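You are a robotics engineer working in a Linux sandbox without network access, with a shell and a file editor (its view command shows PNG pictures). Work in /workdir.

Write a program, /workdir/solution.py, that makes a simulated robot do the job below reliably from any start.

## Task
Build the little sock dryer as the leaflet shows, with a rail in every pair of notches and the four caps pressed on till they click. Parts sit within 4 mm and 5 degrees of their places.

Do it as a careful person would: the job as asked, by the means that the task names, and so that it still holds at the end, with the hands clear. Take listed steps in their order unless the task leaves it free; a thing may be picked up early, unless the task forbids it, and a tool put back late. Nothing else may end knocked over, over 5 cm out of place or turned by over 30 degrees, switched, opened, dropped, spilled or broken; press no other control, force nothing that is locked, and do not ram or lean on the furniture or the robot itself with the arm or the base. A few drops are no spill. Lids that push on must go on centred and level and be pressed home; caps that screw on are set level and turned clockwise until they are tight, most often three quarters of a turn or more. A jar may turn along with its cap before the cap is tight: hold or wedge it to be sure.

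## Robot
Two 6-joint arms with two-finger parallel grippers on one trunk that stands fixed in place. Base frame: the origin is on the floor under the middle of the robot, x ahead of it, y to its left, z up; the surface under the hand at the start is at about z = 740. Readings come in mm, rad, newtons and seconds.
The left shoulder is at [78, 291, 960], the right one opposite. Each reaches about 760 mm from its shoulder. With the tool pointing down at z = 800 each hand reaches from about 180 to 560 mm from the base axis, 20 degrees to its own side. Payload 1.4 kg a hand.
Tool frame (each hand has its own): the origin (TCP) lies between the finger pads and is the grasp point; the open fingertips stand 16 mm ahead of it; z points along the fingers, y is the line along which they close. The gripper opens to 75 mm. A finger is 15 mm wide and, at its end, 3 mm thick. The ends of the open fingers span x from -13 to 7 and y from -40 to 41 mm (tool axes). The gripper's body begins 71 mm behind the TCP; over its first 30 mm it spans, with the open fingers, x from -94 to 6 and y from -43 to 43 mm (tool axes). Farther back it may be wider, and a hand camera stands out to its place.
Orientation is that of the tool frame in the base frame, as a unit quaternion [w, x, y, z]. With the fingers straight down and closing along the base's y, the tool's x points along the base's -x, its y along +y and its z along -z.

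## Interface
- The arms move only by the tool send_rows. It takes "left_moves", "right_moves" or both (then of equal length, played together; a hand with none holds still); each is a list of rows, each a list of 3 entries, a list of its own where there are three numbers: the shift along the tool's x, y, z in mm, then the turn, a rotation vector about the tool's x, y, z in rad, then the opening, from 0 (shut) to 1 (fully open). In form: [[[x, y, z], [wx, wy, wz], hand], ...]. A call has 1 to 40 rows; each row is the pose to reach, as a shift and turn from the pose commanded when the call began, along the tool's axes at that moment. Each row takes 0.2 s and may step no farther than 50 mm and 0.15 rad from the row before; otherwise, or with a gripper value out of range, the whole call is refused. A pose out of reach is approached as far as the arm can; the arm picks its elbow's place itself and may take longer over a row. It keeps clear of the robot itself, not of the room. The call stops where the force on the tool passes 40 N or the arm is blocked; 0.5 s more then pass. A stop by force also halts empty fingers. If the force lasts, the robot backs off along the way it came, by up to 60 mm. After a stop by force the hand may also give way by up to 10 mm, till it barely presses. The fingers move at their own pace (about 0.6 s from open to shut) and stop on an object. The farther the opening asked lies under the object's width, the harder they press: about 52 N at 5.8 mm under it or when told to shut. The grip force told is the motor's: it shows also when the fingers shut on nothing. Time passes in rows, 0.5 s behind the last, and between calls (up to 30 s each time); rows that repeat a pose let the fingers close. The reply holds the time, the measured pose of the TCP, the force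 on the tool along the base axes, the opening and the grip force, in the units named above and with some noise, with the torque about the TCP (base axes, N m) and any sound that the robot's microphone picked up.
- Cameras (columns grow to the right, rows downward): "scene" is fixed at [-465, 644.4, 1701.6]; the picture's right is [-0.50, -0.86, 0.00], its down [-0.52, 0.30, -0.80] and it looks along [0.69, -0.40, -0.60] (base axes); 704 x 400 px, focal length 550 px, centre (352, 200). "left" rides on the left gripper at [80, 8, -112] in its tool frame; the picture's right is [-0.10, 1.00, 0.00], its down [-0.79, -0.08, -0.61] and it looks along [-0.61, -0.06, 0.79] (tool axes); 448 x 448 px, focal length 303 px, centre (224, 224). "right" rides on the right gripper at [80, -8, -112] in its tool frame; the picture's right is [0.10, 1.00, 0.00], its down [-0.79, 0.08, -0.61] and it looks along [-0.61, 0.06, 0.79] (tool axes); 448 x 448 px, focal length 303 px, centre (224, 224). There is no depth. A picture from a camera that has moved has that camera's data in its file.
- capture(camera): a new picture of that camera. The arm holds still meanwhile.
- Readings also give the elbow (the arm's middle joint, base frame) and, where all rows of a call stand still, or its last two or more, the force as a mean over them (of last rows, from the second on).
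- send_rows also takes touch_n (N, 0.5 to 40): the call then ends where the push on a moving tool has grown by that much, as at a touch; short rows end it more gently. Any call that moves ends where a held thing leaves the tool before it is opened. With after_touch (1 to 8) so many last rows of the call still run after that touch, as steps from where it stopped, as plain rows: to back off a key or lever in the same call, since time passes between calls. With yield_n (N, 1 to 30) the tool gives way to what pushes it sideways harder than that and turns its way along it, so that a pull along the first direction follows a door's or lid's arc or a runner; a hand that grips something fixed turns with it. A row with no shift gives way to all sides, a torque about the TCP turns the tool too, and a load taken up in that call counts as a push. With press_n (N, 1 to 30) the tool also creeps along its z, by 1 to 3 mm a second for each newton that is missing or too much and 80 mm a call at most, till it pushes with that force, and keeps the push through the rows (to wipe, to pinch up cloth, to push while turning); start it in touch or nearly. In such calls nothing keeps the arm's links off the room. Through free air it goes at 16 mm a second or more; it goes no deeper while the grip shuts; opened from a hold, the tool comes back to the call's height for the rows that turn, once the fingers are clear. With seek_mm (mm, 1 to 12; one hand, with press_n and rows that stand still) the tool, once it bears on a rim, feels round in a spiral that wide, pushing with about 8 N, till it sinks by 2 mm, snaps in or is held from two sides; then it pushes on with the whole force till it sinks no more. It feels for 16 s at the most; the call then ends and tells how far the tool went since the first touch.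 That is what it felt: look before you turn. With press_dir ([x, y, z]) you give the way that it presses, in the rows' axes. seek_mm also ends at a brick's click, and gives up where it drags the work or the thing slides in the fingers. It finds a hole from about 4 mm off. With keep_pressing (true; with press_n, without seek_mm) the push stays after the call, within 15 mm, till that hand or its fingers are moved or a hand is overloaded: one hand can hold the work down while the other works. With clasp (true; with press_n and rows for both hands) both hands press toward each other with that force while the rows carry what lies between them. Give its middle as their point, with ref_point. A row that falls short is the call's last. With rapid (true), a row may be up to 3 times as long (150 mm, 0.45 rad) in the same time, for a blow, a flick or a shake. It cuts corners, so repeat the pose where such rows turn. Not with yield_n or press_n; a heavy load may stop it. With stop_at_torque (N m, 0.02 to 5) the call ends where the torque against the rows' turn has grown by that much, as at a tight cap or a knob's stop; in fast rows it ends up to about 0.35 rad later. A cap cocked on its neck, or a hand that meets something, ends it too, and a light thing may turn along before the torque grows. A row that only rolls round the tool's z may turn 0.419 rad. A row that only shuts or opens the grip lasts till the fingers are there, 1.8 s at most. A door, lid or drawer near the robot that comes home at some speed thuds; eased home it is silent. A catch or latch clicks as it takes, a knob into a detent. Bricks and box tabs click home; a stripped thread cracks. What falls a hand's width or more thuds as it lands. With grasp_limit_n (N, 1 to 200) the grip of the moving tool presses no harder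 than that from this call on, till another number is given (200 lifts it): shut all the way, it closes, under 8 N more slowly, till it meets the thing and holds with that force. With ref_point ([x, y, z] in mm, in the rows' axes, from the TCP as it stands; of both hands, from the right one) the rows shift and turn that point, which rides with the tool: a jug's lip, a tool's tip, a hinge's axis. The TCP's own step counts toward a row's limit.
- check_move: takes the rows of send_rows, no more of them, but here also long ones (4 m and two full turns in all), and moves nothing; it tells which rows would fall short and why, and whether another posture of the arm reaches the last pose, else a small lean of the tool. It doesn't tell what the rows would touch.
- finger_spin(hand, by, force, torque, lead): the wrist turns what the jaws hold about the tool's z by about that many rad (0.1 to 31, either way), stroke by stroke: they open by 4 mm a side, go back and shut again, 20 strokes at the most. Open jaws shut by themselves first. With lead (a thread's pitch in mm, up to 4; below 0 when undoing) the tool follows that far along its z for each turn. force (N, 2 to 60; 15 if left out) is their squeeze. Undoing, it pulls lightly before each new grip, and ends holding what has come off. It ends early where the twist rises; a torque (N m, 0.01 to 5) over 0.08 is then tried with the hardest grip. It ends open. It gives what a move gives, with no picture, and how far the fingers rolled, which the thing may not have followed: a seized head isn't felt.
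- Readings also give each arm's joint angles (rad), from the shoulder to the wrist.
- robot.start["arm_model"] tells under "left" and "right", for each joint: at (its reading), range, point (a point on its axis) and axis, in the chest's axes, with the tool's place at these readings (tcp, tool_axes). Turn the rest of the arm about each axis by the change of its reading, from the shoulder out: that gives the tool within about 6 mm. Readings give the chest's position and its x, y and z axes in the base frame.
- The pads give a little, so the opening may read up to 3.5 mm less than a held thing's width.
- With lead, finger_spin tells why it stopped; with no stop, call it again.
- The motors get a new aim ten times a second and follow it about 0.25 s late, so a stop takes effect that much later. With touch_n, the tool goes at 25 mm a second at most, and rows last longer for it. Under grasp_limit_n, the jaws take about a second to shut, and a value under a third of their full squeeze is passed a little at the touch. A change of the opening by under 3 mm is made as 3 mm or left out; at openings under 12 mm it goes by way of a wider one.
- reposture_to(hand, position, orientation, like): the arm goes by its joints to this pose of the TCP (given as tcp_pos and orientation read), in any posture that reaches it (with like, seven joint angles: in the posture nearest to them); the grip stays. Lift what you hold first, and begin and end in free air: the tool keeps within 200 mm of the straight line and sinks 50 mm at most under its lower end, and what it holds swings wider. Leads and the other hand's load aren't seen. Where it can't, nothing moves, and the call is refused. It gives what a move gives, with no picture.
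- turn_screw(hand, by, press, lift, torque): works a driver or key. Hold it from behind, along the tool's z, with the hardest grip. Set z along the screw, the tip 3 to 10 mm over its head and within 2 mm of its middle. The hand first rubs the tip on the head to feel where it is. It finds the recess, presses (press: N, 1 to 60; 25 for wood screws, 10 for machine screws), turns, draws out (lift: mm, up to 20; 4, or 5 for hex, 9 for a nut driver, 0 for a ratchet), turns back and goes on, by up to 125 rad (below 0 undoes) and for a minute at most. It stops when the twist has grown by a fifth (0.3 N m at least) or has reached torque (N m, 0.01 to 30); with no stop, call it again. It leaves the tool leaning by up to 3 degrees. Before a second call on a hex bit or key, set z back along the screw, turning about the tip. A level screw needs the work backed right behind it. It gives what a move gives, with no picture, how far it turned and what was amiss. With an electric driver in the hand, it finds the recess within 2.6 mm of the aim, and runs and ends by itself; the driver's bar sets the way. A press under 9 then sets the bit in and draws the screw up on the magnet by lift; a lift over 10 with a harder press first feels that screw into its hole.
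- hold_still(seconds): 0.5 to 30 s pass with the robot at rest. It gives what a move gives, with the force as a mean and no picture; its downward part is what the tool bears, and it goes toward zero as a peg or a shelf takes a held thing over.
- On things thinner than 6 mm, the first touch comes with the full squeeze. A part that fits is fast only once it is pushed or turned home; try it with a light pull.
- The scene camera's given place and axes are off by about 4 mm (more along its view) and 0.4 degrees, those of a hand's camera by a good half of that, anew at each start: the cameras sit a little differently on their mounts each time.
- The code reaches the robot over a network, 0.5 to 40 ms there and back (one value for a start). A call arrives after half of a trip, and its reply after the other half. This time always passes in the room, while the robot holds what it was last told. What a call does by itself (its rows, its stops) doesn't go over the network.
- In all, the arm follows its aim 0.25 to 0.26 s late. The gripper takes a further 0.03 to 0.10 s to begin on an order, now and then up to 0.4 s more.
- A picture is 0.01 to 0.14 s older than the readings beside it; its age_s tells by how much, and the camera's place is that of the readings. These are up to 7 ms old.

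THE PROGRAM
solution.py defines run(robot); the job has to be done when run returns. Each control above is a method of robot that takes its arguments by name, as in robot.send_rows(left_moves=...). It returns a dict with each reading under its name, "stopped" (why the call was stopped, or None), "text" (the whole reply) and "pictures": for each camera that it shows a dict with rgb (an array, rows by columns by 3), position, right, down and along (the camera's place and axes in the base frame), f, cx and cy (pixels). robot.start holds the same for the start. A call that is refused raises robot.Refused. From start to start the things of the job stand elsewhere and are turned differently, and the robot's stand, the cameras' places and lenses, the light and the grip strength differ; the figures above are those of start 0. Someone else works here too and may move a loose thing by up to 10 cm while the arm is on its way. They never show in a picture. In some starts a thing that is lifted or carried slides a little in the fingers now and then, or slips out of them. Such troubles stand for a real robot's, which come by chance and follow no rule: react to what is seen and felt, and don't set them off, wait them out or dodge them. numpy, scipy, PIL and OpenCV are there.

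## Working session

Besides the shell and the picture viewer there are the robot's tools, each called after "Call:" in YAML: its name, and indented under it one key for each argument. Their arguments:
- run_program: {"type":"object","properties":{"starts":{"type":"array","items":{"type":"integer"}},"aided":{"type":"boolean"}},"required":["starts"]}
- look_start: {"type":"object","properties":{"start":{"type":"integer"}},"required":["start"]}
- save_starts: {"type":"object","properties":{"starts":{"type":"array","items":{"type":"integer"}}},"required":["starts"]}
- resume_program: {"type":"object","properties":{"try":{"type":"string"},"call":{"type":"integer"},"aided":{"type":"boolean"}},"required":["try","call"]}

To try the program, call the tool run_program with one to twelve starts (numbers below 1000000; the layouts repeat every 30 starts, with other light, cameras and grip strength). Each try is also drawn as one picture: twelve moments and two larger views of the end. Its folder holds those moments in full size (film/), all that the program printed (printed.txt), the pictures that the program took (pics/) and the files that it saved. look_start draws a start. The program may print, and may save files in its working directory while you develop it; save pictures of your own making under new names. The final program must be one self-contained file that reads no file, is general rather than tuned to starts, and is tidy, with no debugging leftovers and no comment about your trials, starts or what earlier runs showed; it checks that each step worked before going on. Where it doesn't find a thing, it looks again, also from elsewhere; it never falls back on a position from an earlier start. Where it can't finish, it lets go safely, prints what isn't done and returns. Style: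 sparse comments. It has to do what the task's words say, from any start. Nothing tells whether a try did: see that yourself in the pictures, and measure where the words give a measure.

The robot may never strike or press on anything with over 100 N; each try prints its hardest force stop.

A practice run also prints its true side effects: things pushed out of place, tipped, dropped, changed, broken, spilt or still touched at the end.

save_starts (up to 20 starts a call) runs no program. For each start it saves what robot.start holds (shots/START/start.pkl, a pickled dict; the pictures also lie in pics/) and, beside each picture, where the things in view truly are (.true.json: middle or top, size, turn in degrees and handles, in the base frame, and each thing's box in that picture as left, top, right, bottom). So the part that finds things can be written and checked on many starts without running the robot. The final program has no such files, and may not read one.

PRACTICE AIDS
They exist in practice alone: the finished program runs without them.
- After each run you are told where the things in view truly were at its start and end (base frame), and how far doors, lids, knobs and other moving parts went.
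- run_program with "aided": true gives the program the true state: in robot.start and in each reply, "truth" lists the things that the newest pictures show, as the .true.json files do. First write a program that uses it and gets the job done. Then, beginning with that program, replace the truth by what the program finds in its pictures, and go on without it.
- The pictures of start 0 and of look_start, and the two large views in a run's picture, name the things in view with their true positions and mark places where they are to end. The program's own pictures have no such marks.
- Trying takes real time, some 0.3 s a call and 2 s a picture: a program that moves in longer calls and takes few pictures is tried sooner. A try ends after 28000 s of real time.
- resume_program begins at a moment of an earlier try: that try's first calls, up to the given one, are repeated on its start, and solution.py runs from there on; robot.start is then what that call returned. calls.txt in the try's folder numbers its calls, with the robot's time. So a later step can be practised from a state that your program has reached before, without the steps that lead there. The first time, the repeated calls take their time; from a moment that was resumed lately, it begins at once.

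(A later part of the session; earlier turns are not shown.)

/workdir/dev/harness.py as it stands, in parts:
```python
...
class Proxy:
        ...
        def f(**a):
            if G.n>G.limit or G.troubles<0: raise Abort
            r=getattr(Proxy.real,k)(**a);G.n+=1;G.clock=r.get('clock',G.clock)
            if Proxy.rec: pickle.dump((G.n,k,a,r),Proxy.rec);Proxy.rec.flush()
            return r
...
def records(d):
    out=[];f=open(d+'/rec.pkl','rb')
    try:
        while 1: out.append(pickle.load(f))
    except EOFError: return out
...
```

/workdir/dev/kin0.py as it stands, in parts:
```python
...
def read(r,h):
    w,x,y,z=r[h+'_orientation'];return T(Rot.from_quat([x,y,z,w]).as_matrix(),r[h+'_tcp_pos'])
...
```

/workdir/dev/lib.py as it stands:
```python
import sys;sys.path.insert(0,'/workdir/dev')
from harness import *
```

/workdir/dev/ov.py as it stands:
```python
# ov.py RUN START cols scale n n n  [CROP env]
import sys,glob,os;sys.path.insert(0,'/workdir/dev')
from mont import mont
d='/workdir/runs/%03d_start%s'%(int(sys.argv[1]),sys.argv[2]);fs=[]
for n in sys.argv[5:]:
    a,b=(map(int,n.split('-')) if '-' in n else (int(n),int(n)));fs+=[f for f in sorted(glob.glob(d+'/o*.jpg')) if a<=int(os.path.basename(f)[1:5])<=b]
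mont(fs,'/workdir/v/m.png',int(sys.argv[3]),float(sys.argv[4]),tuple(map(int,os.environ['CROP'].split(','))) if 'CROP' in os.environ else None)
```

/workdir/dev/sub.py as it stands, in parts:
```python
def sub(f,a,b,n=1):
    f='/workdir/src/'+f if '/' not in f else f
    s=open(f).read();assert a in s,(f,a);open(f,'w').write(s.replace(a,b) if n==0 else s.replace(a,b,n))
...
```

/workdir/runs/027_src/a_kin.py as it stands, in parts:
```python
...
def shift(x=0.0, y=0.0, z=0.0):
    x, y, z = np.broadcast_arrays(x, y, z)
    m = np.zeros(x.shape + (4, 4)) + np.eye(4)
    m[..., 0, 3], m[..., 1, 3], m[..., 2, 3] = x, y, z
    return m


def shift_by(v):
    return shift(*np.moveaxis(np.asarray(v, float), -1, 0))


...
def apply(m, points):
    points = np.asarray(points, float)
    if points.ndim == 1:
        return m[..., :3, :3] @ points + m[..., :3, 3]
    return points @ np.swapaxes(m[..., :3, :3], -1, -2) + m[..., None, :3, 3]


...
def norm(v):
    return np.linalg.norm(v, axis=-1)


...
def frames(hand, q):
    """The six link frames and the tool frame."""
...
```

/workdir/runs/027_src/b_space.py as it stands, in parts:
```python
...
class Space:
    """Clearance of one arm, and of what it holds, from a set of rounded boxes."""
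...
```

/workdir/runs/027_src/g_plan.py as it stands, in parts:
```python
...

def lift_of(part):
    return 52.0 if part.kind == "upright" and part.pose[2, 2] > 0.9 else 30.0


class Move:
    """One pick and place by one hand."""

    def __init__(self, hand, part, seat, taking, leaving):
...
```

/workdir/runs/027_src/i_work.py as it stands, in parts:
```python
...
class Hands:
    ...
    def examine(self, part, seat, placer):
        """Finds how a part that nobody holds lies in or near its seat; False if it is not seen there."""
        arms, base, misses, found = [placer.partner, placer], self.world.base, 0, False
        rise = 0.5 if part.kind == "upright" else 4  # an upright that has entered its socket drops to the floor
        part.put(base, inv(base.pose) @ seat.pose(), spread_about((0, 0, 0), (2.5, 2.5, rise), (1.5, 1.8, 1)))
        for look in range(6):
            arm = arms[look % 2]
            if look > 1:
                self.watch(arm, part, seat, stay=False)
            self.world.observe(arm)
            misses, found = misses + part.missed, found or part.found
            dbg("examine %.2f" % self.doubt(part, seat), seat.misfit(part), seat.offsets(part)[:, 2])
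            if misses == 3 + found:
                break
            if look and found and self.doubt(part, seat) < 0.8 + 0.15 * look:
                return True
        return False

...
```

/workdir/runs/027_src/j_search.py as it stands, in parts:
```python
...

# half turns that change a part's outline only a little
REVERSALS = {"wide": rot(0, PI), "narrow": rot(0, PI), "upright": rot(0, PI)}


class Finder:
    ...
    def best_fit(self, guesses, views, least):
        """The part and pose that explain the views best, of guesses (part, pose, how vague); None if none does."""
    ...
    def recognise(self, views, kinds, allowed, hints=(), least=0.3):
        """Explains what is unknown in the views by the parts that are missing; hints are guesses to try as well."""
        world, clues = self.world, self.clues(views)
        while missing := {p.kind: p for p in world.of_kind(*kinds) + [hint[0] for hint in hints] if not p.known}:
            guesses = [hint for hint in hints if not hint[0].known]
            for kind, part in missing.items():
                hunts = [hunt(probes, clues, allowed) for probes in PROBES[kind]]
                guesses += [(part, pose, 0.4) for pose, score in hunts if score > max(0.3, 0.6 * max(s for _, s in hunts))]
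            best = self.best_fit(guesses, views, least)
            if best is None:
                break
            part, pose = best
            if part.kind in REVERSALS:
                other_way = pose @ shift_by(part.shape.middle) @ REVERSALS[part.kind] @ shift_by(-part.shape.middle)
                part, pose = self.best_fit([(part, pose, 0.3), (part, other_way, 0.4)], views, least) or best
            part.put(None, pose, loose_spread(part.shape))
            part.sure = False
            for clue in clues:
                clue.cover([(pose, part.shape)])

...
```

```bash
cd /workdir && cat dev/sub.py; cat > /tmp/e1.py <<'E'
exec(open('dev/sub.py').read())
sub('src/j_search.py','''# half turns that change a part's outline only a little
REVERSALS = {"wide": rot(0, PI), "narrow": rot(0, PI), "upright": rot(0, PI)}
''','''# shifts by one hole, and half turns about its middle, that leave much of a part's outline as it is
LOOKALIKES = {"upright": [rot(0, PI)]}
LOOKALIKES["wide"] = LOOKALIKES["narrow"] = [shift(2 * SOCKET_Y), shift(-2 * SOCKET_Y), rot(0, PI)]
''')
sub('src/j_search.py','''            part, pose = best
            if part.kind in REVERSALS:
                other_way = pose @ shift_by(part.shape.middle) @ REVERSALS[part.kind] @ shift_by(-part.shape.middle)
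                part, pose = self.best_fit([(part, pose, 0.3), (part, other_way, 0.4)], views, least) or best
''','''            part, pose = best
            for change in LOOKALIKES.get(part.kind, ()):
                other = pose @ shift_by(part.shape.middle) @ change @ shift_by(-part.shape.middle)
                part, pose = self.best_fit([(part, pose, 0.3), (part, other, 0.4)], views, least) or (part, pose)
''')
sub('src/i_work.py','''            if misses == 3 + found:
                break
''','''            if misses == 3 + found or (part.kind in SHOULDER and part.seen > 400 and part.match < 0.65):
                break
''')
sub('src/g_plan.py','''def lift_of(part):
    return 52.0 if part.kind == "upright" and part.pose[2, 2] > 0.9 else 30.0
''','''def lift_of(part):
    """How far a part is raised to be clear of a socket, a peg or a post that it hangs on."""
    standing, height = part.pose[2, 2] > 0.9, part.pose[2, 3] - TABLE
    if standing and part.kind in SHOULDER and height > 100:
        return max(SOCKET_FLOOR + UPRIGHT_LENGTH + 12 - height, 30.0)
    return 52.0 if standing and part.kind == "upright" else 30.0
''')
E
python3 /tmp/e1.py; W=170 X="guess|see " dev/lg 027 175 440 520 | head -90; cat dev/t35.py
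```

```text
def sub(f,a,b,n=1):
    f='/workdir/src/'+f if '/' not in f else f
    s=open(f).read();assert a in s,(f,a);open(f,'w').write(s.replace(a,b) if n==0 else s.replace(a,b,n))
def cut(f,a,b,new):
    """replace from a up to (not including) b"""
    f='/workdir/src/'+f if '/' not in f else f
    s=open(f).read();i=s.index(a);j=len(s) if b is None else s.index(b,i+1);open(f,'w').write(s[:i]+new+s[j:])
[440] watch expects 0.52 of 17
[441] doubt 0.39 misfit [ 1.3 0.7 42.4 -0.1 -1.2 0.6]
[443] settle 0.62 [-0.3 -0.5 40.5 0. -0.1 -0. ]
[444] push to 28.5 F 0 [ 0.5 0.1 29.2 -0.1 -0. -0.1] f [3.9 6.4 1.7]
[445] push to 13.2 F 0 [ 0.5 0.2 14.1 -0.1 -0.1 -0. ] f [2.8 5.5 2.5]
[446] push to -1.5 F 0 [ 0.7 0.5 -0. -0.1 -0. -0.1] f [2.2 4.8 2.1]
[450] examine 1.32 [ 0.3 -0.1 -0.3 0. -0.1 0.7] [-0.4 -0.3]
[451] examine 0.84 [ 0.2 -0.2 -0.3 0.1 -0.1 0.3] [-0.3 -0.3]
[451] CHECKPOINT narrow clock 986 real 1314 cpu 219
[451] MOVE right na1 RELAY cost 42.0 w 10 tilt 38>38 at [69.2 7.1 23. ] to [ 402.1 -421.3 751.4]
[452] travel right 4 clear 26
[459] take at [-0.1 0.2 -1.5 -0.7 -0.2 -0.3]
[460] gap 8.6 9.6
[461] travel right 9 clear 19
[467] put down 0.5
[471] travel right 2 clear 24
[473] travel right 2 clear 39
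[475] travel right 2 clear 40
[477] MOVE right na1 cost 13.0 w 26 tilt 30>90 at [61.2 -7.4 13. ] to [498.2 -65.9 963.2]
[478] travel left 2 clear 40
[479] travel right 10 clear 3
[480] REPLY right hand out of reach, approached as far as the arm can row 33 (row 33: the arm would meet the robot's body; short by 4.0 mm and 0.0 rad)
[480] TROUBLE the right arm was stopped (right hand out of reach, approached as far as the arm can)
[480] MOVE right na1 cost 19.5 w 26 tilt 30>90 at [61.2 -7.4 13. ] to [498.2 -65.9 963.2]
[480] travel right 17 clear -0
[482] REPLY right hand out of reach, approached as far as the arm can row 29 (row 29: the arm would meet the robot's body; short by 4.0 mm and 0.0 rad)
[482] TROUBLE the right arm was stopped (right hand out of reach, approached as far as the arm can)
[482] MOVE right na1 cost 26.0 w 26 tilt 30>90 at [61.2 -7.4 13. ] to [498.2 -65.9 963.2]
[482] travel right 17 clear -1
[484] REPLY right hand out of reach, approached as far as the arm can row 29 (row 29: the arm would meet the robot's body; short by 4.0 mm and 0.0 rad)
[484] TROUBLE the right arm was stopped (right hand out of reach, approached as far as the arm can)
[484] MOVE right na1 cost 32.5 w 26 tilt 30>90 at [61.2 -7.4 13. ] to [498.2 -65.9 963.2]
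[484] travel right 2 clear -1
[486] REPLY right hand out of reach, approached as far as the arm can row 1 (row 1: the arm would meet the robot's body; short by 9.0 mm and 0.017 rad)
[486] TROUBLE the right arm was stopped (right hand out of reach, approached as far as the arm can)
[486] MOVE right na1 cost 39.0 w 26 tilt 30>90 at [61.2 -7.4 13. ] to [498.2 -65.9 963.2]
[486] travel right 2 clear -1
[488] REPLY right hand out of reach, approached as far as the arm can row 1 (row 1: the arm would meet the robot's body; short by 9.0 mm and 0.017 rad)
[488] TROUBLE the right arm was stopped (right hand out of reach, approached as far as the arm can)
[488] MOVE right na1 cost 45.5 w 26 tilt 30>90 at [61.2 -7.4 13. ] to [498.2 -65.9 963.2]
[488] travel right 2 clear -1
[490] REPLY right hand out of reach, approached as far as the arm can row 1 (row 1: the arm would meet the robot's body; short by 11.0 mm and 0.017 rad)
[490] TROUBLE the right arm was stopped (right hand out of reach, approached as far as the arm can)
[490] MOVE right na1 cost 52.0 w 26 tilt 30>90 at [61.2 -7.4 13. ] to [498.2 -65.9 963.2]
[490] travel right 2 clear -1
[492] REPLY right hand out of reach, approached as far as the arm can row 1 (row 1: the arm would meet the robot's body; short by 11.0 mm and 0.017 rad)
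[492] TROUBLE the right arm was stopped (right hand out of reach, approached as far as the arm can)
[492] MOVE right na1 cost 58.5 w 26 tilt 30>90 at [61.2 -7.4 13. ] to [498.2 -65.9 963.2]
[492] travel right 2 clear -1
[494] REPLY right hand out of reach, approached as far as the arm can row 1 (row 1: the arm would meet the robot's body; short by 9.0 mm and 0.017 rad)
[494] TROUBLE the right arm was stopped (right hand out of reach, approached as far as the arm can)
[494] MOVE right na1 cost 65.0 w 26 tilt 30>90 at [61.2 -7.4 13. ] to [498.2 -65.9 963.2]
[494] travel right 2 clear -1
[496] REPLY right hand out of reach, approached as far as the arm can row 1 (row 1: the arm would meet the robot's body; short by 11.0 mm and 0.017 rad)
[496] TROUBLE the right arm was stopped (right hand out of reach, approached as far as the arm can)
[496] MOVE right na1 RELAY cost 69.3 w 10 tilt 6>6 at [-69.2 11.7 28.6] to [321. -3.6 751.4]
exec(open('/workdir/dev/lib.py').read())
import re
ev=[]
for d in sorted(glob.glob('runs/02[2-9]_start*')):
    if not os.path.exists(d+'/log.txt'): continue
    ns=[int(l[1:l.index(']')]) for l in open(d+'/log.txt',errors='ignore') if 'REPLY' in l and 'out of reach' in l and 'body' in l]
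    if not ns: continue
    for n,k,a,r in records(d):
        if n in ns and k=='send_rows':
            key=[x for x in r if 'out of reach' in x][0];hand=key.split()[0]
            rr,s=r[hand+'_joint angles'],SIDE[hand]
            q=np.array([-s*rr[0],rr[1],rr[3]-PI/2,rr[4]-PI/2,s*(rr[5]-PI/2),s*rr[6]])
            ev.append((d[5:],n,hand,q,r[hand+'_finger_gap'],r[key],len(a[hand+'_moves'])))
pickle.dump(ev,open('v/body.pkl','wb'))
```

```bash
cd /workdir && cat src/b_space.py; sed -n 1,146p src/a_kin.py | grep -n -A14 "^ROOT\|^LINKS\|^PARKED" | head -50
```

```text
# ---------------------------------------------------------------- collisions and paths

def beads(start, end, radius, count):
    return np.c_[np.linspace(start, end, count), np.full(count, radius)]


class Cluster:
    """Balls (x, y, z, radius) that ride on one of the arm's frames."""

    def __init__(self, frame, *balls):
        self.frame = frame
        self.balls = np.vstack(balls).astype(float)
        self.points = np.c_[self.balls[:, :3], np.ones(len(self.balls))].T
        self.centre = (self.balls[:, :3].min(0) + self.balls[:, :3].max(0)) / 2
        self.radius = (norm(self.balls[:, :3] - self.centre) + self.balls[:, 3]).max()


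# x, z and radius of the balls that fill one finger
FINGER = np.array([(4, 14, 2), (0, 14, 2), (-4, 14, 2), (4, 9, 2.3), (-2, 9, 2.3), (-8, 9, 2.3), (4, 3, 2.8), (-4, 3, 2.8),
                   (-12, 3, 2.8), (3, -5, 3.7), (-7, -5, 3.7), (-18, -5, 3.7), (2, -15, 5), (-11, -15, 5), (-24, -15, 5),
                   (0, -27, 7), (-17, -27, 7), (-35, -27, 7), (-2, -42, 9), (-21, -42, 9), (-40, -41, 9), (-56, -45, 8),
                   (-4, -59, 12), (-28, -59, 12), (-50, -59, 12), (-70, -58, 11), (-86, -61, 9)])


def arm_clusters(hand):
    side = SIDE[hand]
    fingers = [Cluster(6, np.c_[FINGER[:, 0], s * FINGER[:, 2], FINGER[:, 1:]]) for s in (-1, 1)]
    body = Cluster(6, *[beads((-80, y, -84), (-8, y, -84), 19, 4) for y in (-29, 0, 29)])
    camera = Cluster(6, beads((-10, 0, -125), (70, 7 * side, -119), 7, 6), [84, 8 * side, -117, 19])
    wrist = Cluster(6, beads((-44, 0, -115), (-44, 0, -170), 31, 3))
    motors = Cluster(3, [0, 0, 0, 44], beads((45, 0, -30), (62, 0, -74), 38, 2))
    fore = Cluster(2, beads((60, 0, 55), (215, 0, 60), 36, 5), [0, 0, 0, 50])
    upper = Cluster(1, beads((0, 0, 50), (0, 0, 220), 42, 5))
    return fingers + [body, camera, wrist, motors, fore, upper]


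def block(x0, x1, y0, y1, z0, z1, rounding=0.0):
    """A rounded box as (pose, half sizes of its core, rounding, whether it is round about its z)."""
    low, high = np.array([x0, y0, z0], float), np.array([x1, y1, z1], float)
    return shift_by((low + high) / 2), np.maximum((high - low) / 2 - rounding, 0), rounding, False


def stud(x, y, radius, z0, z1, rounding=0.5):
    return block(x - radius, x + radius, y - radius, y + radius, z0, z1, rounding)[:3] + (True,)


def moved(pose, blocks):
    return [(pose @ b[0],) + b[1:] for b in blocks]


def padded(blocks, margin):
    return [(pose, half, rounding + margin, turned) for pose, half, rounding, turned in blocks]


def arm_blocks(hand, q, gap):
    f = frames(hand, q)
    camera = 8 * SIDE[hand]
    out = moved(f[1], [block(-42, 42, -42, 42, -42, 306, 42)]) + moved(f[2], [block(-45, 285, -40, 40, -20, 100, 36)])
    out += moved(f[3], [block(-35, 95, -40, 40, -110, 38, 33)])
    out += moved(f[6], [block(-75, -13, -31, 31, -200, -90, 30), block(-96, 8, -45, 45, -102, -66, 5),
                        block(-10, 103, camera - 19, camera + 19, -136, -98, 18)])
    for x0, z0, z1, thick in ((-13, 0, 16, 5), (-28, -15, 0, 9), (-55, -38, -15, 16), (-94, -66, -38, 24)):
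        out += moved(f[6], [block(x0, 7, y, y + thick, z0, z1, 2) for y in (gap / 2, -gap / 2 - thick)])
    return out


PLATFORM = block(-110, 156, -470, 470, 815, 871)
# the robot keeps its arms well away from the platform that it stands on, and its cameras a little
ROBOT_BLOCKS = [block(-110, 175, -470, 470, 797, 886, 18), *padded([PLATFORM], 9), block(-110, -20, -45, 45, 800, 1800, 45)]
ROBOT_BLOCKS += [block(10, 110, y - 50, y + 50, 800, 1010, 50) for y in (-300, 300)]


class Space:
    """Clearance of one arm, and of what it holds, from a set of rounded boxes."""

    def __init__(self, hand, blocks, gap=75.0, load=None, horizon=40.0):
        self.hand, self.gap, self.load, self.horizon = hand, gap, load, horizon
        self.clusters, self.ends = arm_clusters(hand), []
        poses, self.half, self.rounding, self.round = map(np.array, zip(*ROBOT_BLOCKS, *blocks))
        self.local, self.centres = inv(poses), poses[:, :3, 3]
        self.extent = (np.abs(poses[:, :3, :3]) @ self.half[..., None])[..., 0] + self.rounding[:, None]

    def distance(self, cluster, poses, first=0):
        if len(poses) > 500:
            return np.concatenate([self.distance(cluster, half, first) for half in np.array_split(poses, 2)])
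        out = np.full(len(poses), self.horizon)
        if not len(poses):
            return out
        centres, reach = apply(poses, cluster.centre), cluster.radius + self.horizon
        apart = np.maximum(centres.min(0) - self.centres, self.centres - centres.max(0)) - self.extent
        near = first + np.flatnonzero(norm(np.maximum(apart[first:], 0)) < reach)
        beyond = np.maximum(np.abs(centres - self.centres[near, None]) - self.extent[near, None], 0)
        b, n = np.nonzero(np.einsum("bnk,bnk->bn", beyond, beyond) < reach ** 2)
        b = near[b]
        x, y, z = np.moveaxis(np.abs(self.local[b, :3] @ poses[n] @ cluster.points), 1, 0)
        half, turned = self.half[b].T[..., None], self.round[b, None]
        x, y, z = np.where(turned, np.hypot(x, y), x) - half[0], np.where(turned, 0, y) - half[1], z - half[2]
        d = np.sqrt(np.maximum(x, 0) ** 2 + np.maximum(y, 0) ** 2 + np.maximum(z, 0) ** 2)
        d += np.minimum(np.maximum(np.maximum(x, y), z), 0) - cluster.balls[:, 3]
        np.minimum.at(out, n, d.min(1) - self.rounding[b])
        return out

    def finger_distance(self, tools, gap, first=0):
        return np.minimum(*[self.distance(c, tools @ shift(y=s * gap / 2), first) for c, s in zip(self.clusters, (-1, 1))])

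    def clearances(self, q, gap=None):
        """Per configuration: the fingers', the rest of the arm's, and the load's clearance."""
        f = frames(self.hand, np.atleast_2d(q))
        fingers = self.finger_distance(f[:, 6], self.gap if gap is None else gap)
        firsts = 0, 1, 0, 0, len(ROBOT_BLOCKS), len(ROBOT_BLOCKS)
        rest = np.min([self.distance(c, f[:, c.frame], first) for c, first in zip(self.clusters[2:], firsts)], 0)
        load = np.full(len(f), self.horizon)
        if self.load is not None:
            load = self.distance(self.load, f[:, 6], 1)
            points = apply(f[:, 6], self.load.balls[::3, :3])
            for c in self.clusters[-3:]:
                apart = norm(points[:, :, None] - apply(f[:, c.frame], c.balls[:, :3])[:, None]) - c.balls[:, 3]
                load = np.minimum(load, apart.min((1, 2)) - 10)
        return np.stack([fingers, rest, load], -1)

    def clearance(self, q):
        return self.clearances(q).min(-1)

    @staticmethod
    def stride(a, b):
        return np.abs(b - a) @ np.array([550, 550, 480, 330, 280, 170.0])

    def clear(self, line, need):
        """Which postures keep the clearance needed, which shrinks toward the two ends of the path."""
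        ramps = [least + 0.12 * self.stride(end, line) for end, least in self.ends]
        return self.clearance(line) >= np.minimum(np.min(ramps, 0), need)

    def free(self, a, b, need):
        return self.clear(np.linspace(a, b, int(self.stride(a, b) / 22) + 2), need).all()

    def paced(self, path):
        """Rows along a path: short where it is narrow and at the end."""
        along = np.r_[0, np.cumsum([self.stride(a, b) + 1e-6 for a, b in zip(path, path[1:])])]
        def at(s):
            return np.stack([np.interp(s, along, joint) for joint in np.transpose(path)], -1)
        fine = np.linspace(0, along[-1], int(along[-1] / 10) + 2)
        pace = np.clip(2 * self.clearance(at(fine)) - 10, 12, 70)
        pace[-1] = 6
        pace = (pace + 0.4 * np.abs(fine - fine[:, None])).min(1)
        rows = [0.0]
        while rows[-1] < along[-1]:
            rows.append(rows[-1] + np.interp(rows[-1], fine, pace))
        return at(rows[1:])

    def escape(self, q, need):
        """A short way from q to where the clearance is at least need, without getting closer to anything."""
        have = np.minimum(self.clearances(q)[0], need)
        if have.min() >= need:
            return [q]
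        tool = fk(self.hand, q)
        ways = unit(np.vstack([[0, 0, 1], -tool[:3, 2], [0, 0, 1] - tool[:3, 2], RNG.normal(size=(30, 3)) + [0, 0, 0.7]]))
        steps = np.arange(1, 21) * 7.0
        best, best_score = [q], have.min() - 20
        for way in ways:
            line = ik(self.hand, shift_by(steps[:, None] * way) @ tool, 0.02)
            line = line[:np.argmin(np.r_[reachable(line), False])]
            if len(line):
                d = self.clearances(line)
                count = np.argmin(np.r_[(d >= np.minimum(have - 0.7, 8)).all(1), False])
                score = np.minimum(d[:count].min(1), need) - steps[:count] / 50
                if count and score.max() > best_score:
                    best, best_score = [q] + list(line[:score.argmax() + 1]), score.max()
            if best_score > need - 1.5:
                break
        return best

    def path(self, start, goal, need=22.0):
        """Joint waypoints from start to goal, or None."""
        self.ends = [(q, self.clearance(q)[0] - 1) for q in (start, goal)]
        if self.free(start, goal, need):
            return [start, goal]
        out, back = self.escape(start, need), self.escape(goal, need)[::-1]
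        self.ends = [(q, self.clearance(q)[0] - 1) for q in (out[-1], back[0])]
        for wanted in (need, 14):
            if middle := self.connect(out[-1], back[0], wanted):
                return out + middle[1:-1] + back
        return None

    def connect(self, start, goal, need):
        if self.free(start, goal, need):
            return [start, goal]
        trees = [([start], [-1]), ([goal], [-1])]
        for turn in range(500):
            centre = start + RNG.random() * (goal - start) + np.array([0, -0.35, -0.15, 0, 0, 0])
            aim = np.clip(centre + RNG.normal(size=6) * min(0.2 + turn / 150, 0.8), LOWEST + 0.08, HIGHEST - 0.08)
            for k in (turn % 2, 1 - turn % 2):
                nodes, parents = trees[k]
                near = int(np.argmin(self.stride(np.array(nodes), aim)))
                line = np.linspace(nodes[near], aim, int(self.stride(nodes[near], aim) / 22) + 2)
                count = np.argmin(np.r_[self.clear(line, need), False])
                if count < min(3, len(line)):
                    break
                aim = line[count - 1]
                nodes.append(aim)
                parents.append(near)
                if k != turn % 2 and count == len(line):
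                    return self.shorten(self.branch(*trees[0])[::-1] + self.branch(*trees[1])[1:], need)
        return None

    @staticmethod
    def branch(nodes, parents):
        out, k = [], len(nodes) - 1
        while k >= 0:
            out.append(nodes[k])
            k = parents[k]
        return out

    def shorten(self, path, need):
        for _ in range(25):
            if len(path) < 3:
                break
            i, j = np.sort(RNG.choice(len(path) - 1, 2, replace=False))
            a, b = (path[k] + RNG.choice([end, RNG.random()]) * (path[k + 1] - path[k]) for k, end in ((i, 0), (j, 1)))
            if self.free(a, b, need):
                path = path[:i + 1] + [a, b] + path[j + 1:]
                path = [p for k, p in enumerate(path) if k == 0 or np.abs(p - path[k - 1]).max() > 1e-6]
        return path
94:ROOT = {hand: np.array([60.0, 300.0 * SIDE[hand], 960.0]) for hand in HANDS}
95:LINKS = [shift(), shift(20), shift(z=264), shift(245, 0, 60), shift(z=-74), shift()]
96-AXES = [2, 1, 1, 1, 0, 2]
97-DOWN = rot(1, PI)
98-FLANGE = DOWN @ shift(44, 0, 166.3)
99-LOWEST = np.array([-2.5, -1.536, -1.536, -3.107, -1.536, -2.059])
100-HIGHEST = np.array([2.5, 2.059, 1.2, -0.035, 1.536, 2.059])
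101:PARKED = {hand: np.array([0.45 * SIDE[hand], -0.45, 0.1, -0.3, 0, 0]) for hand in HANDS}
102-
103-
104-def frames(hand, q):
105-    """The six link frames and the tool frame."""
106-    frame, out = shift(*ROOT[hand]), []
107-    for j in range(6):
108-        frame = frame @ LINKS[j] @ rot(AXES[j], q[..., j])
109-        out.append(frame)
110-    return np.stack(out + [frame @ FLANGE], -3)
111-
112-
113-def fk(hand, q):
114-    return frames(hand, q)[..., 6, :, :]
115-
```

```bash
cd /workdir && python3 dev/t35.py && cat > dev/t37.py <<'E'
exec(open('/workdir/dev/lib.py').read())
ev=pickle.load(open('v/body.pkl','rb'))
names='f- f+ body cam wrist motors fore upper'.split()
np.set_printoptions(precision=2,suppress=True,linewidth=170)
for d,n,hand,q,gap,txt,rows in ev:
    sp=Space(hand,[],gap,horizon=90.);f=frames(hand,q[None]);out=[]
    for ci,c in enumerate(sp.clusters):
        pose=f[:,c.frame]
        if ci<2: pose=pose@shift(y=(-1,1)[ci]*gap/2)
        pts=apply(pose[0],c.balls[:,:3])
        for bi,b in enumerate([PLATFORM]+ROBOT_BLOCKS[2:]):
            l=np.abs(apply(inv(b[0]),pts))-b[1];dd=norm(np.maximum(l,0))+np.minimum(l.max(1),0)-b[2]-c.balls[:,3]
            if dd.min()<32 and ci<6: out.append('%s/%d:%.0f%s'%(names[ci],bi,dd.min(),pts[dd.argmin()].round().astype(int)))
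    # self distances
    for a in (2,3,4):
        for b in (6,7):
            A,B=sp.clusters[a],sp.clusters[b];pa,pb=apply(f[0,A.frame],A.balls[:,:3]),apply(f[0,B.frame],B.balls[:,:3])
            dd=(norm(pa[:,None]-pb)-A.balls[:,3,None]-B.balls[:,3]).min()
            if dd<32: out.append('%s-%s:%.0f'%(names[a],names[b],dd))
    print(d,n,hand[0],q,gap,' '.join(out))
E
python3 dev/t37.py | cut -c1-260
```

```text
023_start106 176 l [-1.23  1.2  -0.93 -0.57  0.73  1.11] 29.9 cam/0:8[ 183 -199  851] wrist-fore:24
023_start106 316 r [ 1.26 -0.89  0.93 -0.92 -0.54 -0.27] 75.0 cam/2:22[  88 -222  998] wrist-fore:29
023_start109 567 l [-1.21  1.02 -0.47 -1.14  0.37  0.61] 32.4 cam/0:11[ 186 -158  839] wrist-fore:32
023_start109 569 l [-1.21  1.02 -0.47 -1.14  0.37  0.61] 32.4 cam/0:11[ 186 -158  839] wrist-fore:32
023_start118 247 r [ 0.96  0.41  0.64 -1.57 -0.41 -0.51] 42.1 cam/0:12[187 -61 840]
024_start124 579 r [ 1.44  0.56  0.   -1.67 -1.09 -0.48] 15.6 
024_start124 581 r [ 1.44  0.56  0.02 -1.67 -1.09 -0.49] 15.6 
024_start124 583 r [ 1.44  0.57  0.   -1.68 -1.08 -0.49] 15.6 
024_start133 114 l [ 1.28 -0.38 -1.23 -0.95 -0.86  1.91] 74.6 wrist-fore:31
026_start136 148 l [-1.23  1.14 -0.72 -0.74  0.72  1.11] 30.4 cam/0:8[ 183 -194  832] wrist-fore:27
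026_start137 162 r [ 0.93  0.28  0.83 -1.65 -0.65 -0.73] 29.8 cam/0:8[183 -79 830]
026_start137 164 r [ 1.    0.34  0.67 -1.51 -0.68 -0.79] 29.8 cam/0:9[184 -42 842]
026_start143 513 r [ 0.81  0.1   0.85 -1.42 -0.53 -0.96] 33.2 cam/0:6[181 -83 871]
026_start148 396 r [ 0.62 -0.01  1.   -1.46 -0.37 -0.53] 30.2 cam/0:-4[ 171 -175  874]
026_start148 398 r [ 0.46 -0.09  1.1  -1.52 -0.28 -0.38] 30.2 cam/0:-4[ 171 -216  873]
026_start148 400 r [ 0.62 -0.01  1.   -1.46 -0.37 -0.53] 30.2 cam/0:-4[ 171 -176  874]
026_start148 402 r [ 0.46 -0.09  1.09 -1.52 -0.28 -0.38] 30.2 cam/0:-3[ 172 -216  873]
027_start154 292 r [-0.25 -0.44  0.91 -0.31  1.3   0.04] 74.6 cam-upper:-4 wrist-fore:20
027_start154 294 r [-0.21 -0.48  0.89 -0.29  1.29  0.07] 74.6 cam-upper:-4 wrist-fore:20
027_start154 569 r [ 1.41  0.53  0.08 -1.78 -1.05 -0.43] 15.8 
027_start154 571 r [ 1.41  0.53  0.06 -1.73 -1.04 -0.41] 15.8 
027_start154 573 r [ 1.41  0.53  0.07 -1.77 -1.04 -0.42] 15.8 
027_start160 458 r [ 1.24  0.92 -0.23 -1.23 -0.8  -0.99] 14.2 cam/0:7[182 171 813]
027_start160 460 r [ 1.24  0.87 -0.19 -1.25 -0.8  -0.98] 14.2 cam/0:8[183 167 826]
027_start160 462 r [ 1.23  0.8  -0.09 -1.29 -0.79 -0.95] 14.2 cam/0:9[184 150 834]
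027_start160 464 r [ 1.23  0.8  -0.09 -1.3  -0.79 -0.95] 14.2 cam/0:8[183 150 834]
027_start160 466 r [ 1.23  0.8  -0.09 -1.3  -0.79 -0.95] 14.2 cam/0:8[183 151 834]
027_start160 468 r [ 1.23  0.8  -0.08 -1.3  -0.79 -0.95] 14.2 cam/0:8[183 150 833]
027_start175 480 r [-0.54  0.1   0.96 -1.5   0.22  0.48] 42.0 cam/0:8[ 183 -436  867]
027_start175 482 r [-0.55  0.1   0.96 -1.49  0.22  0.48] 42.0 cam/0:7[ 182 -437  868]
027_start175 484 r [-0.54  0.1   0.97 -1.5   0.23  0.48] 42.0 cam/0:8[ 183 -436  867]
027_start175 486 r [-0.54  0.1   0.97 -1.5   0.22  0.48] 42.0 cam/0:8[ 183 -436  867]
027_start175 488 r [-0.54  0.1   0.97 -1.5   0.22  0.48] 42.0 cam/0:8[ 183 -436  867]
027_start175 490 r [-0.54  0.1   0.97 -1.5   0.22  0.48] 42.0 cam/0:7[ 182 -436  867]
027_start175 492 r [-0.54  0.1   0.97 -1.5   0.22  0.48] 42.0 cam/0:8[ 183 -435  866]
027_start175 494 r [-0.54  0.1   0.97 -1.5   0.22  0.48] 42.0 cam/0:8[ 183 -435  866]
027_start175 496 r [-0.54  0.1   0.97 -1.5   0.22  0.48] 42.0 cam/0:7[ 182 -435  866]
```

```bash
cd /workdir && cat > dev/t38.py <<'E'
exec(open('/workdir/dev/lib.py').read())
ev=pickle.load(open('v/body.pkl','rb'))
np.set_printoptions(precision=0,suppress=True,linewidth=170)
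for d,n,hand,q,gap,txt,rows in ev:
    if n in (579,569,114) and d[-3:] in('124','154','133'):
        f=frames(hand,q);print(d,n,txt,rows);print(f[:,:3,3],apply(f[6],[84,8*SIDE[hand],-117]))
        for m,k,a,r in records('runs/'+d):
            if m==n: print({k:r[k] for k in r if 'tcp_pos' in k or 'elbow' in k})
E
python3 dev/t38.py; X="guess|see " W=150 dev/lg 027 154 560 600 | head -50; cat dev/p2.py | head -60
```

```text
024_start124 579 row 5 (row 5: the arm would meet the robot's body; short by 6.0 mm and 0.017 rad) 7
[[  60. -300.  960.]
 [  63. -280.  960.]
 [  81. -140. 1183.]
 [ 112.   97. 1102.]
 [ 121.  162. 1068.]
 [ 121.  162. 1068.]
 [ 267.  211.  991.]] [141. 168. 933.]
{'left_tcp_pos': [252.2, 401.6, 1115.4], 'left_elbow': [-26.0, 259.1, 1198.0], 'right_tcp_pos': [266.4, 210.8, 990.2], 'right_elbow': [81.0, -140.1, 1183.0]}
024_start133 114 row 10 (row 10: the arm would meet the robot's body; short by 4.0 mm and 0.017 rad) 40
[[  60.  300.  960.]
 [  66.  319.  960.]
 [  37.  225. 1205.]
 [  17.  158. 1447.]
 [  29.  196. 1509.]
 [  29.  196. 1509.]
 [ 184.  180. 1582.]] [ 123.  102. 1476.]
{'left_tcp_pos': [184.2, 180.3, 1581.2], 'left_elbow': [37.0, 224.9, 1204.9], 'right_tcp_pos': [503.9, 50.4, 976.5], 'right_elbow': [179.1, -203.0, 1188.0]}
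027_start154 569 row 6 (row 6: the arm would meet the robot's body; short by 13.0 mm and 0.052 rad) 7
[[  60. -300.  960.]
 [  63. -280.  960.]
 [  85. -148. 1187.]
 [ 122.   84. 1096.]
 [ 133.  151. 1066.]
 [ 133.  151. 1066.]
 [ 278.  204.  991.]] [155. 160. 931.]
{'left_tcp_pos': [255.3, 402.8, 1116.4], 'left_elbow': [-24.0, 260.9, 1199.0], 'right_tcp_pos': [277.9, 204.4, 990.6], 'right_elbow': [85.2, -148.0, 1187.0]}
[560] doubt 1.16 misfit [-0.8 -0. 24.7 0. 0. -0.1]
[561] doubt 1.16 misfit [-0.8 -0. 24.7 0. 0. -0.1]
[562] doubt 1.16 misfit [-0.8 0. 24.7 0. 0. -0.1]
[563] doubt 1.16 misfit [-0.8 0. 24.7 0. 0. -0.1]
[564] doubt 1.16 misfit [-0.8 0. 24.7 0. 0. -0.1]
[565] settle 0.73 [-0.6 -0. 15.5 0. -0.1 -0.2]
[566] push to 3.5 F 0 [-0.2 -0.3 4.7 0. -0.3 -0.1] f [-0.7 0.7 1.5]
[567] push to 1.0 F 0 [-0.4 -0. 1.6 0. 0. 0.3] f [0.4 0.9 1.1]
[568] push to 0.6 F 8 [-0.6 0.1 -0.7 0. -0.7 -0.5] f [-0.2 -4.1 7.4]
[569] REPLY right hand out of reach, approached as far as the arm can row 6 (row 6: the arm would meet the robot's body; short by 13.0 mm and 0.052 ra
[571] REPLY right hand out of reach, approached as far as the arm can row 5 (row 5: the arm would meet the robot's body; short by 4.0 mm and 0.017 rad
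[573] REPLY right hand out of reach, approached as far as the arm can row 5 (row 5: the arm would meet the robot's body; short by 19.0 mm and 0.07 rad
[578] examine 4.60 [-0. -0. -0. 0. -0. 0.] [-0.]
[579] examine 2.25 [-0.9 -1.2 0.7 -0. -0.8 1.1] [0.7]
[580] examine 2.25 [-0.9 -1.2 0.7 -0. -0.8 1.1] [0.7]
[581] travel right 6 clear 20
[582] watch expects 0.74 of 16
[583] examine 0.59 [-0.3 0. 1.1 -0. -0.8 1. ] [1.1]
[583] TROUBLE the cap is not home
[583] MOVE left ca2 cost 10.8 w 17 tilt 11>10 at [-4.1 -1.1 20.4] to [284.4 205.4 989.6]
[584] travel right 2 clear 40
[585] travel left 2 clear 31
[589] take at [ 0.3 -0.1 1.2 -0.1 -0.1 -0.1]
[590] gap 15.8 16.8
[591] push to -0.6 F 8 [ 0.9 -0.4 0.1 -0. -0.3 0.6] f [-1.8 0.4 7.1]
[592] push to -0.9 F 11 [-0.4 2.5 -0.2 0. -0.4 -0. ] f [-0.4 -0.6 13.7]
[593] REPLY heard snap
[593] push to -1.2 F 14 [-0.1 1.5 -1.5 0. -0.1 0.1] f [ 0.7 0.1 16.9]
[596] CHECKPOINT cap clock 1383 real 1745 cpu 258
[596] MOVE right ca0 RELAY cost 25.3 w 17 tilt 30>35 at [-2.8 0. -1.9] to [ 464.1 -171.5 766.6]
[597] travel left 2 clear 26
[598] travel right 2 clear 22
exec(open('/workdir/dev/lib.py').read());exec(open('/workdir/dev/seed.py').read())
def desc(m,t):
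    a=m.part.pose@m.from_twin@m.grip;b=m.seat.pose()@m.to_twin@m.grip;ti=lambda x:np.degrees(np.arccos(-x[2,2]))
    return '%s%s%s%.0f(w%.0f,%.0f>%.0f)'%(m.part.kind[0],m.hand[0].upper(),'~' if isinstance(m.seat,Spot) else '',m.cost,m.width,ti(a),ti(b))
for n in map(int,sys.argv[1:]):
    class Rb: start=pickle.load(open(f'/workdir/shots/{n}/start.pkl','rb'))
    W=World(Rb);seed(W,n);P=Planner(W);t=time.time();out=[]
    for k in range(2):
        m=P.building_site()
        if m: out.append(desc(m,t));W.base.put(None,m.seat.pose(),0)
    out.append('base %s %.0f |'%(W.base.pose[:2,3].round(),heading(W.base.pose)/DEG))
    for seat in [s for st in leaflet(W.base) for s in st]:
        parts=[p for p in W.of_kind(seat.kind) if p.seat is None]
        for k in range(4):
            m=P.plan(parts,seat,k)
            if m is None: break
            out.append(desc(m,t))if m.cost>14 or m.seat is not seat else 0;m.part.put(None,getattr(m.seat,'rest',m.seat.pose()),0)
            if m.seat is seat: break
        if m is None or m.seat is not seat: out.append('FAIL-'+seat.kind);seat.part=parts[0];parts[0].put(None,seat.pose(),0)
        else: seat.part=m.part
        seat.part.seat=seat
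    print(n,'%.0fs'%(time.time()-t),' '.join(out),flush=True)
```

```bash
cd /workdir && X="guess|see " W=200 dev/lg 027 153 575 600 | head -50
```

```text
[575] watch expects 0.82 of 17
[576] doubt 0.58 misfit [ 1.1 0.6 27.2 0. 0.7 -0. ]
[577] settle 0.77 [-0.5 -0.1 12.9 0. -0.5 0.1]
[578] push to 1.0 F 0 [ 0.6 -0.4 2.4 0. -0. 0.2] f [ 1.5 -2.1 2.5]
[579] push to 1.0 F 8 [ 0.1 1.1 -0. -0. -0. -0. ] f [ 0.4 -0.2 9.4]
[580] push to -1.0 F 11 [-1.5 1.6 -1. -0. 0.6 0.1] f [-0.3 -1.4 12.7]
[581] push to -2.0 F 14 [ 1.6 0.8 -3.1 -0. -0.6 -0.1] f [-1.5 -0.4 12.5]
[582] REPLY heard snap
[582] push to -4.1 F 17 [ 2.6 -0.7 -3.7 0. 0.3 0.1] f [-0.4 -1.3 16.5]
[585] CHECKPOINT cap clock 1361 real 1678 cpu 262
[585] MOVE right ca2 cost 11.6 w 17 tilt 40>40 at [ 4.2 7.2 19.1] to [466.5 45.6 989.7]
[586] travel left 4 clear 22
[587] travel right 2 clear 3
[590] STOPPED stopped in row 4 (right hand): the force on the tool passed its limit at 40 N (the readings are from after the stop); the commanded pose is now the measured one
[590] REPLY stopped in row 4 (right hand) the force on the tool passed its limit at 40 N (the readings are from after the stop); the commanded pose is now the measured one
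[590] TROUBLE the right arm was stopped (stopped in row 4 (right hand): the force on the tool passed its limit at 40 N (the readings are from after the stop); the commanded pose is now the measured on
[590] MOVE right ca2 cost 18.1 w 17 tilt 40>40 at [ 4.2 7.2 19.1] to [466.5 45.6 989.7]
[590] travel right 9 clear 2
[596] take at [-0.2 -0.8 -1.9 0.1 0.1 -0.1]
[597] gap 15.6 16.8
[598] travel right 8 clear 13
```

```bash
cd /workdir && W=200 dev/lg 027 153 585 596 | head -20; sed -n '586,592p' runs/027_start153/calls.txt | cut -c1-200; cat > dev/t39.py <<'E'
exec(open('/workdir/dev/lib.py').read())
np.set_printoptions(precision=1,suppress=True,linewidth=170)
for m,k,a,r in records('runs/027_start153'):
    if 586<=m<=596 and k!='capture': print(m,k,len(a.get('right_moves',[])),r.get('right_tcp_pos'),r.get('right_contact_force'),r.get('right_finger_gap'),r.get('right_joint angles'),r.get('right_elbow'), a.get('right_moves',[[0]])[-1])
E
python3 dev/t39.py; python3 dev/ov.py 027 153 2 1.2 586-596
```

```text
[585] CHECKPOINT cap clock 1361 real 1678 cpu 262
[585] MOVE right ca2 cost 11.6 w 17 tilt 40>40 at [ 4.2 7.2 19.1] to [466.5 45.6 989.7]
[586] travel left 4 clear 22
[587] travel right 2 clear 3
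[589] see r bo0:0.56/529
[590] STOPPED stopped in row 4 (right hand): the force on the tool passed its limit at 40 N (the readings are from after the stop); the commanded pose is now the measured one
[590] REPLY stopped in row 4 (right hand) the force on the tool passed its limit at 40 N (the readings are from after the stop); the commanded pose is now the measured one
[590] TROUBLE the right arm was stopped (stopped in row 4 (right hand): the force on the tool passed its limit at 40 N (the readings are from after the stop); the commanded pose is now the measured on
[590] MOVE right ca2 cost 18.1 w 17 tilt 40>40 at [ 4.2 7.2 19.1] to [466.5 45.6 989.7]
[590] travel right 9 clear 2
[593] see r bo0:0.57/501
[596] take at [-0.2 -0.8 -1.9 0.1 0.1 -0.1]
586 1363.2 s send_rows
587 1369.3 s send_rows
588 1375.5 s send_rows
589 1375.5 s capture
590 1377.2 s send_rows
591 1383.3 s reposture_to
592 1387.0 s send_rows
586 send_rows 2 [280.4, 83.8, 1057.3] [0.1, -0.6, 1.5] 32.4 [1.023, -0.176, 0.0, 2.246, -0.155, 1.262, -1.176] [46.0, -322.0, 1220.0] [[0.0, 0.0, 0.0], [0.0, 0.0, 0.0], np.float64(0.4373333333333333)]
587 send_rows 0 [280.2, 83.8, 1056.3] [-0.3, -0.8, 1.0] 32.4 [1.023, -0.176, 0.0, 2.246, -0.155, 1.262, -1.176] [46.0, -322.0, 1220.0] [0]
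588 send_rows 28 [430.0, -261.4, 806.2] [-0.2, 0.6, 2.3] 32.4 [0.194, 0.288, 0.0, 2.416, -0.243, 1.855, 0.319] [153.0, -281.9, 1213.0] [[354.3664300340563, 194.2549574844528, -215.09926644438693], [1.0940371769851829, 1.1950331724424466, 1.7511692764472626], np.float64(0.4373333333333333)]
590 send_rows 4 [435.7, -256.0, 803.8] [-1.3, 1.3, 4.0] 32.4 [0.194, 0.312, 0.0, 2.386, -0.232, 1.827, 0.318] [159.0, -281.1, 1211.1] [[-13.484608532152038, 1.3407805687885173, 19.9137928708152], [-0.005315173470097328, -0.020903053910592256, -0.007102446029240625], np.float64(0.4373333333333333)]
591 reposture_to 0 [435.5, -255.2, 804.2] [-0.1, 0.2, 0.6] 32.4 [0.195, 0.311, 0.0, 2.386, -0.232, 1.827, 0.318] [159.0, -280.1, 1211.1] [0]
592 send_rows 16 [428.7, -266.5, 804.5] [0.5, 0.6, 2.4] 32.4 [0.187, 0.293, 0.0, 2.407, -0.223, 1.873, 0.328] [155.0, -281.9, 1212.8] [[8.047378496821239, -16.0000848990247, -1.0143738352920764], [0.06052463526151152, 0.0006773689986811214, 0.023527346834661476], np.float64(0.4373333333333333)]
594 send_rows 4 [443.0, -269.5, 794.4] [-2.5, -0.2, 1.0] 32.4 [0.169, 0.365, 0.0, 2.368, -0.272, 1.859, 0.311] [173.0, -281.0, 1206.9] [[-14.625423790171567, 7.298473041666767, 18.57077155391869], [-0.02952214071053814, -0.027161641767288643, -0.012860191656083214], np.float64(0.4373333333333333)]
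595 send_rows 2 [441.8, -268.3, 793.6] [-0.2, 0.8, -0.7] 32.4 [0.169, 0.365, 0.0, 2.368, -0.265, 1.852, 0.311] [173.0, -281.0, 1206.9] [[13.874723117115877, -1.7764937711954758, -5.789080036862572], [0.007852403421723761, 0.05195425191756982, -0.008661551727881005], np.float64(0.4373333333333333)]
596 send_rows 7 [456.6, -272.6, 773.9] [-2.4, -0.3, 1.7] 32.4 [0.15, 0.471, 0.0, 2.325, -0.337, 1.84, 0.29] [198.1, -279.1, 1195.0] [[-11.835149548317759, 1.1798276848589353, 31.38276468248813], [-0.010522397244348905, -0.04893478217658468, 0.005685803258670592], np.float64(0.4373333333333333)]
```

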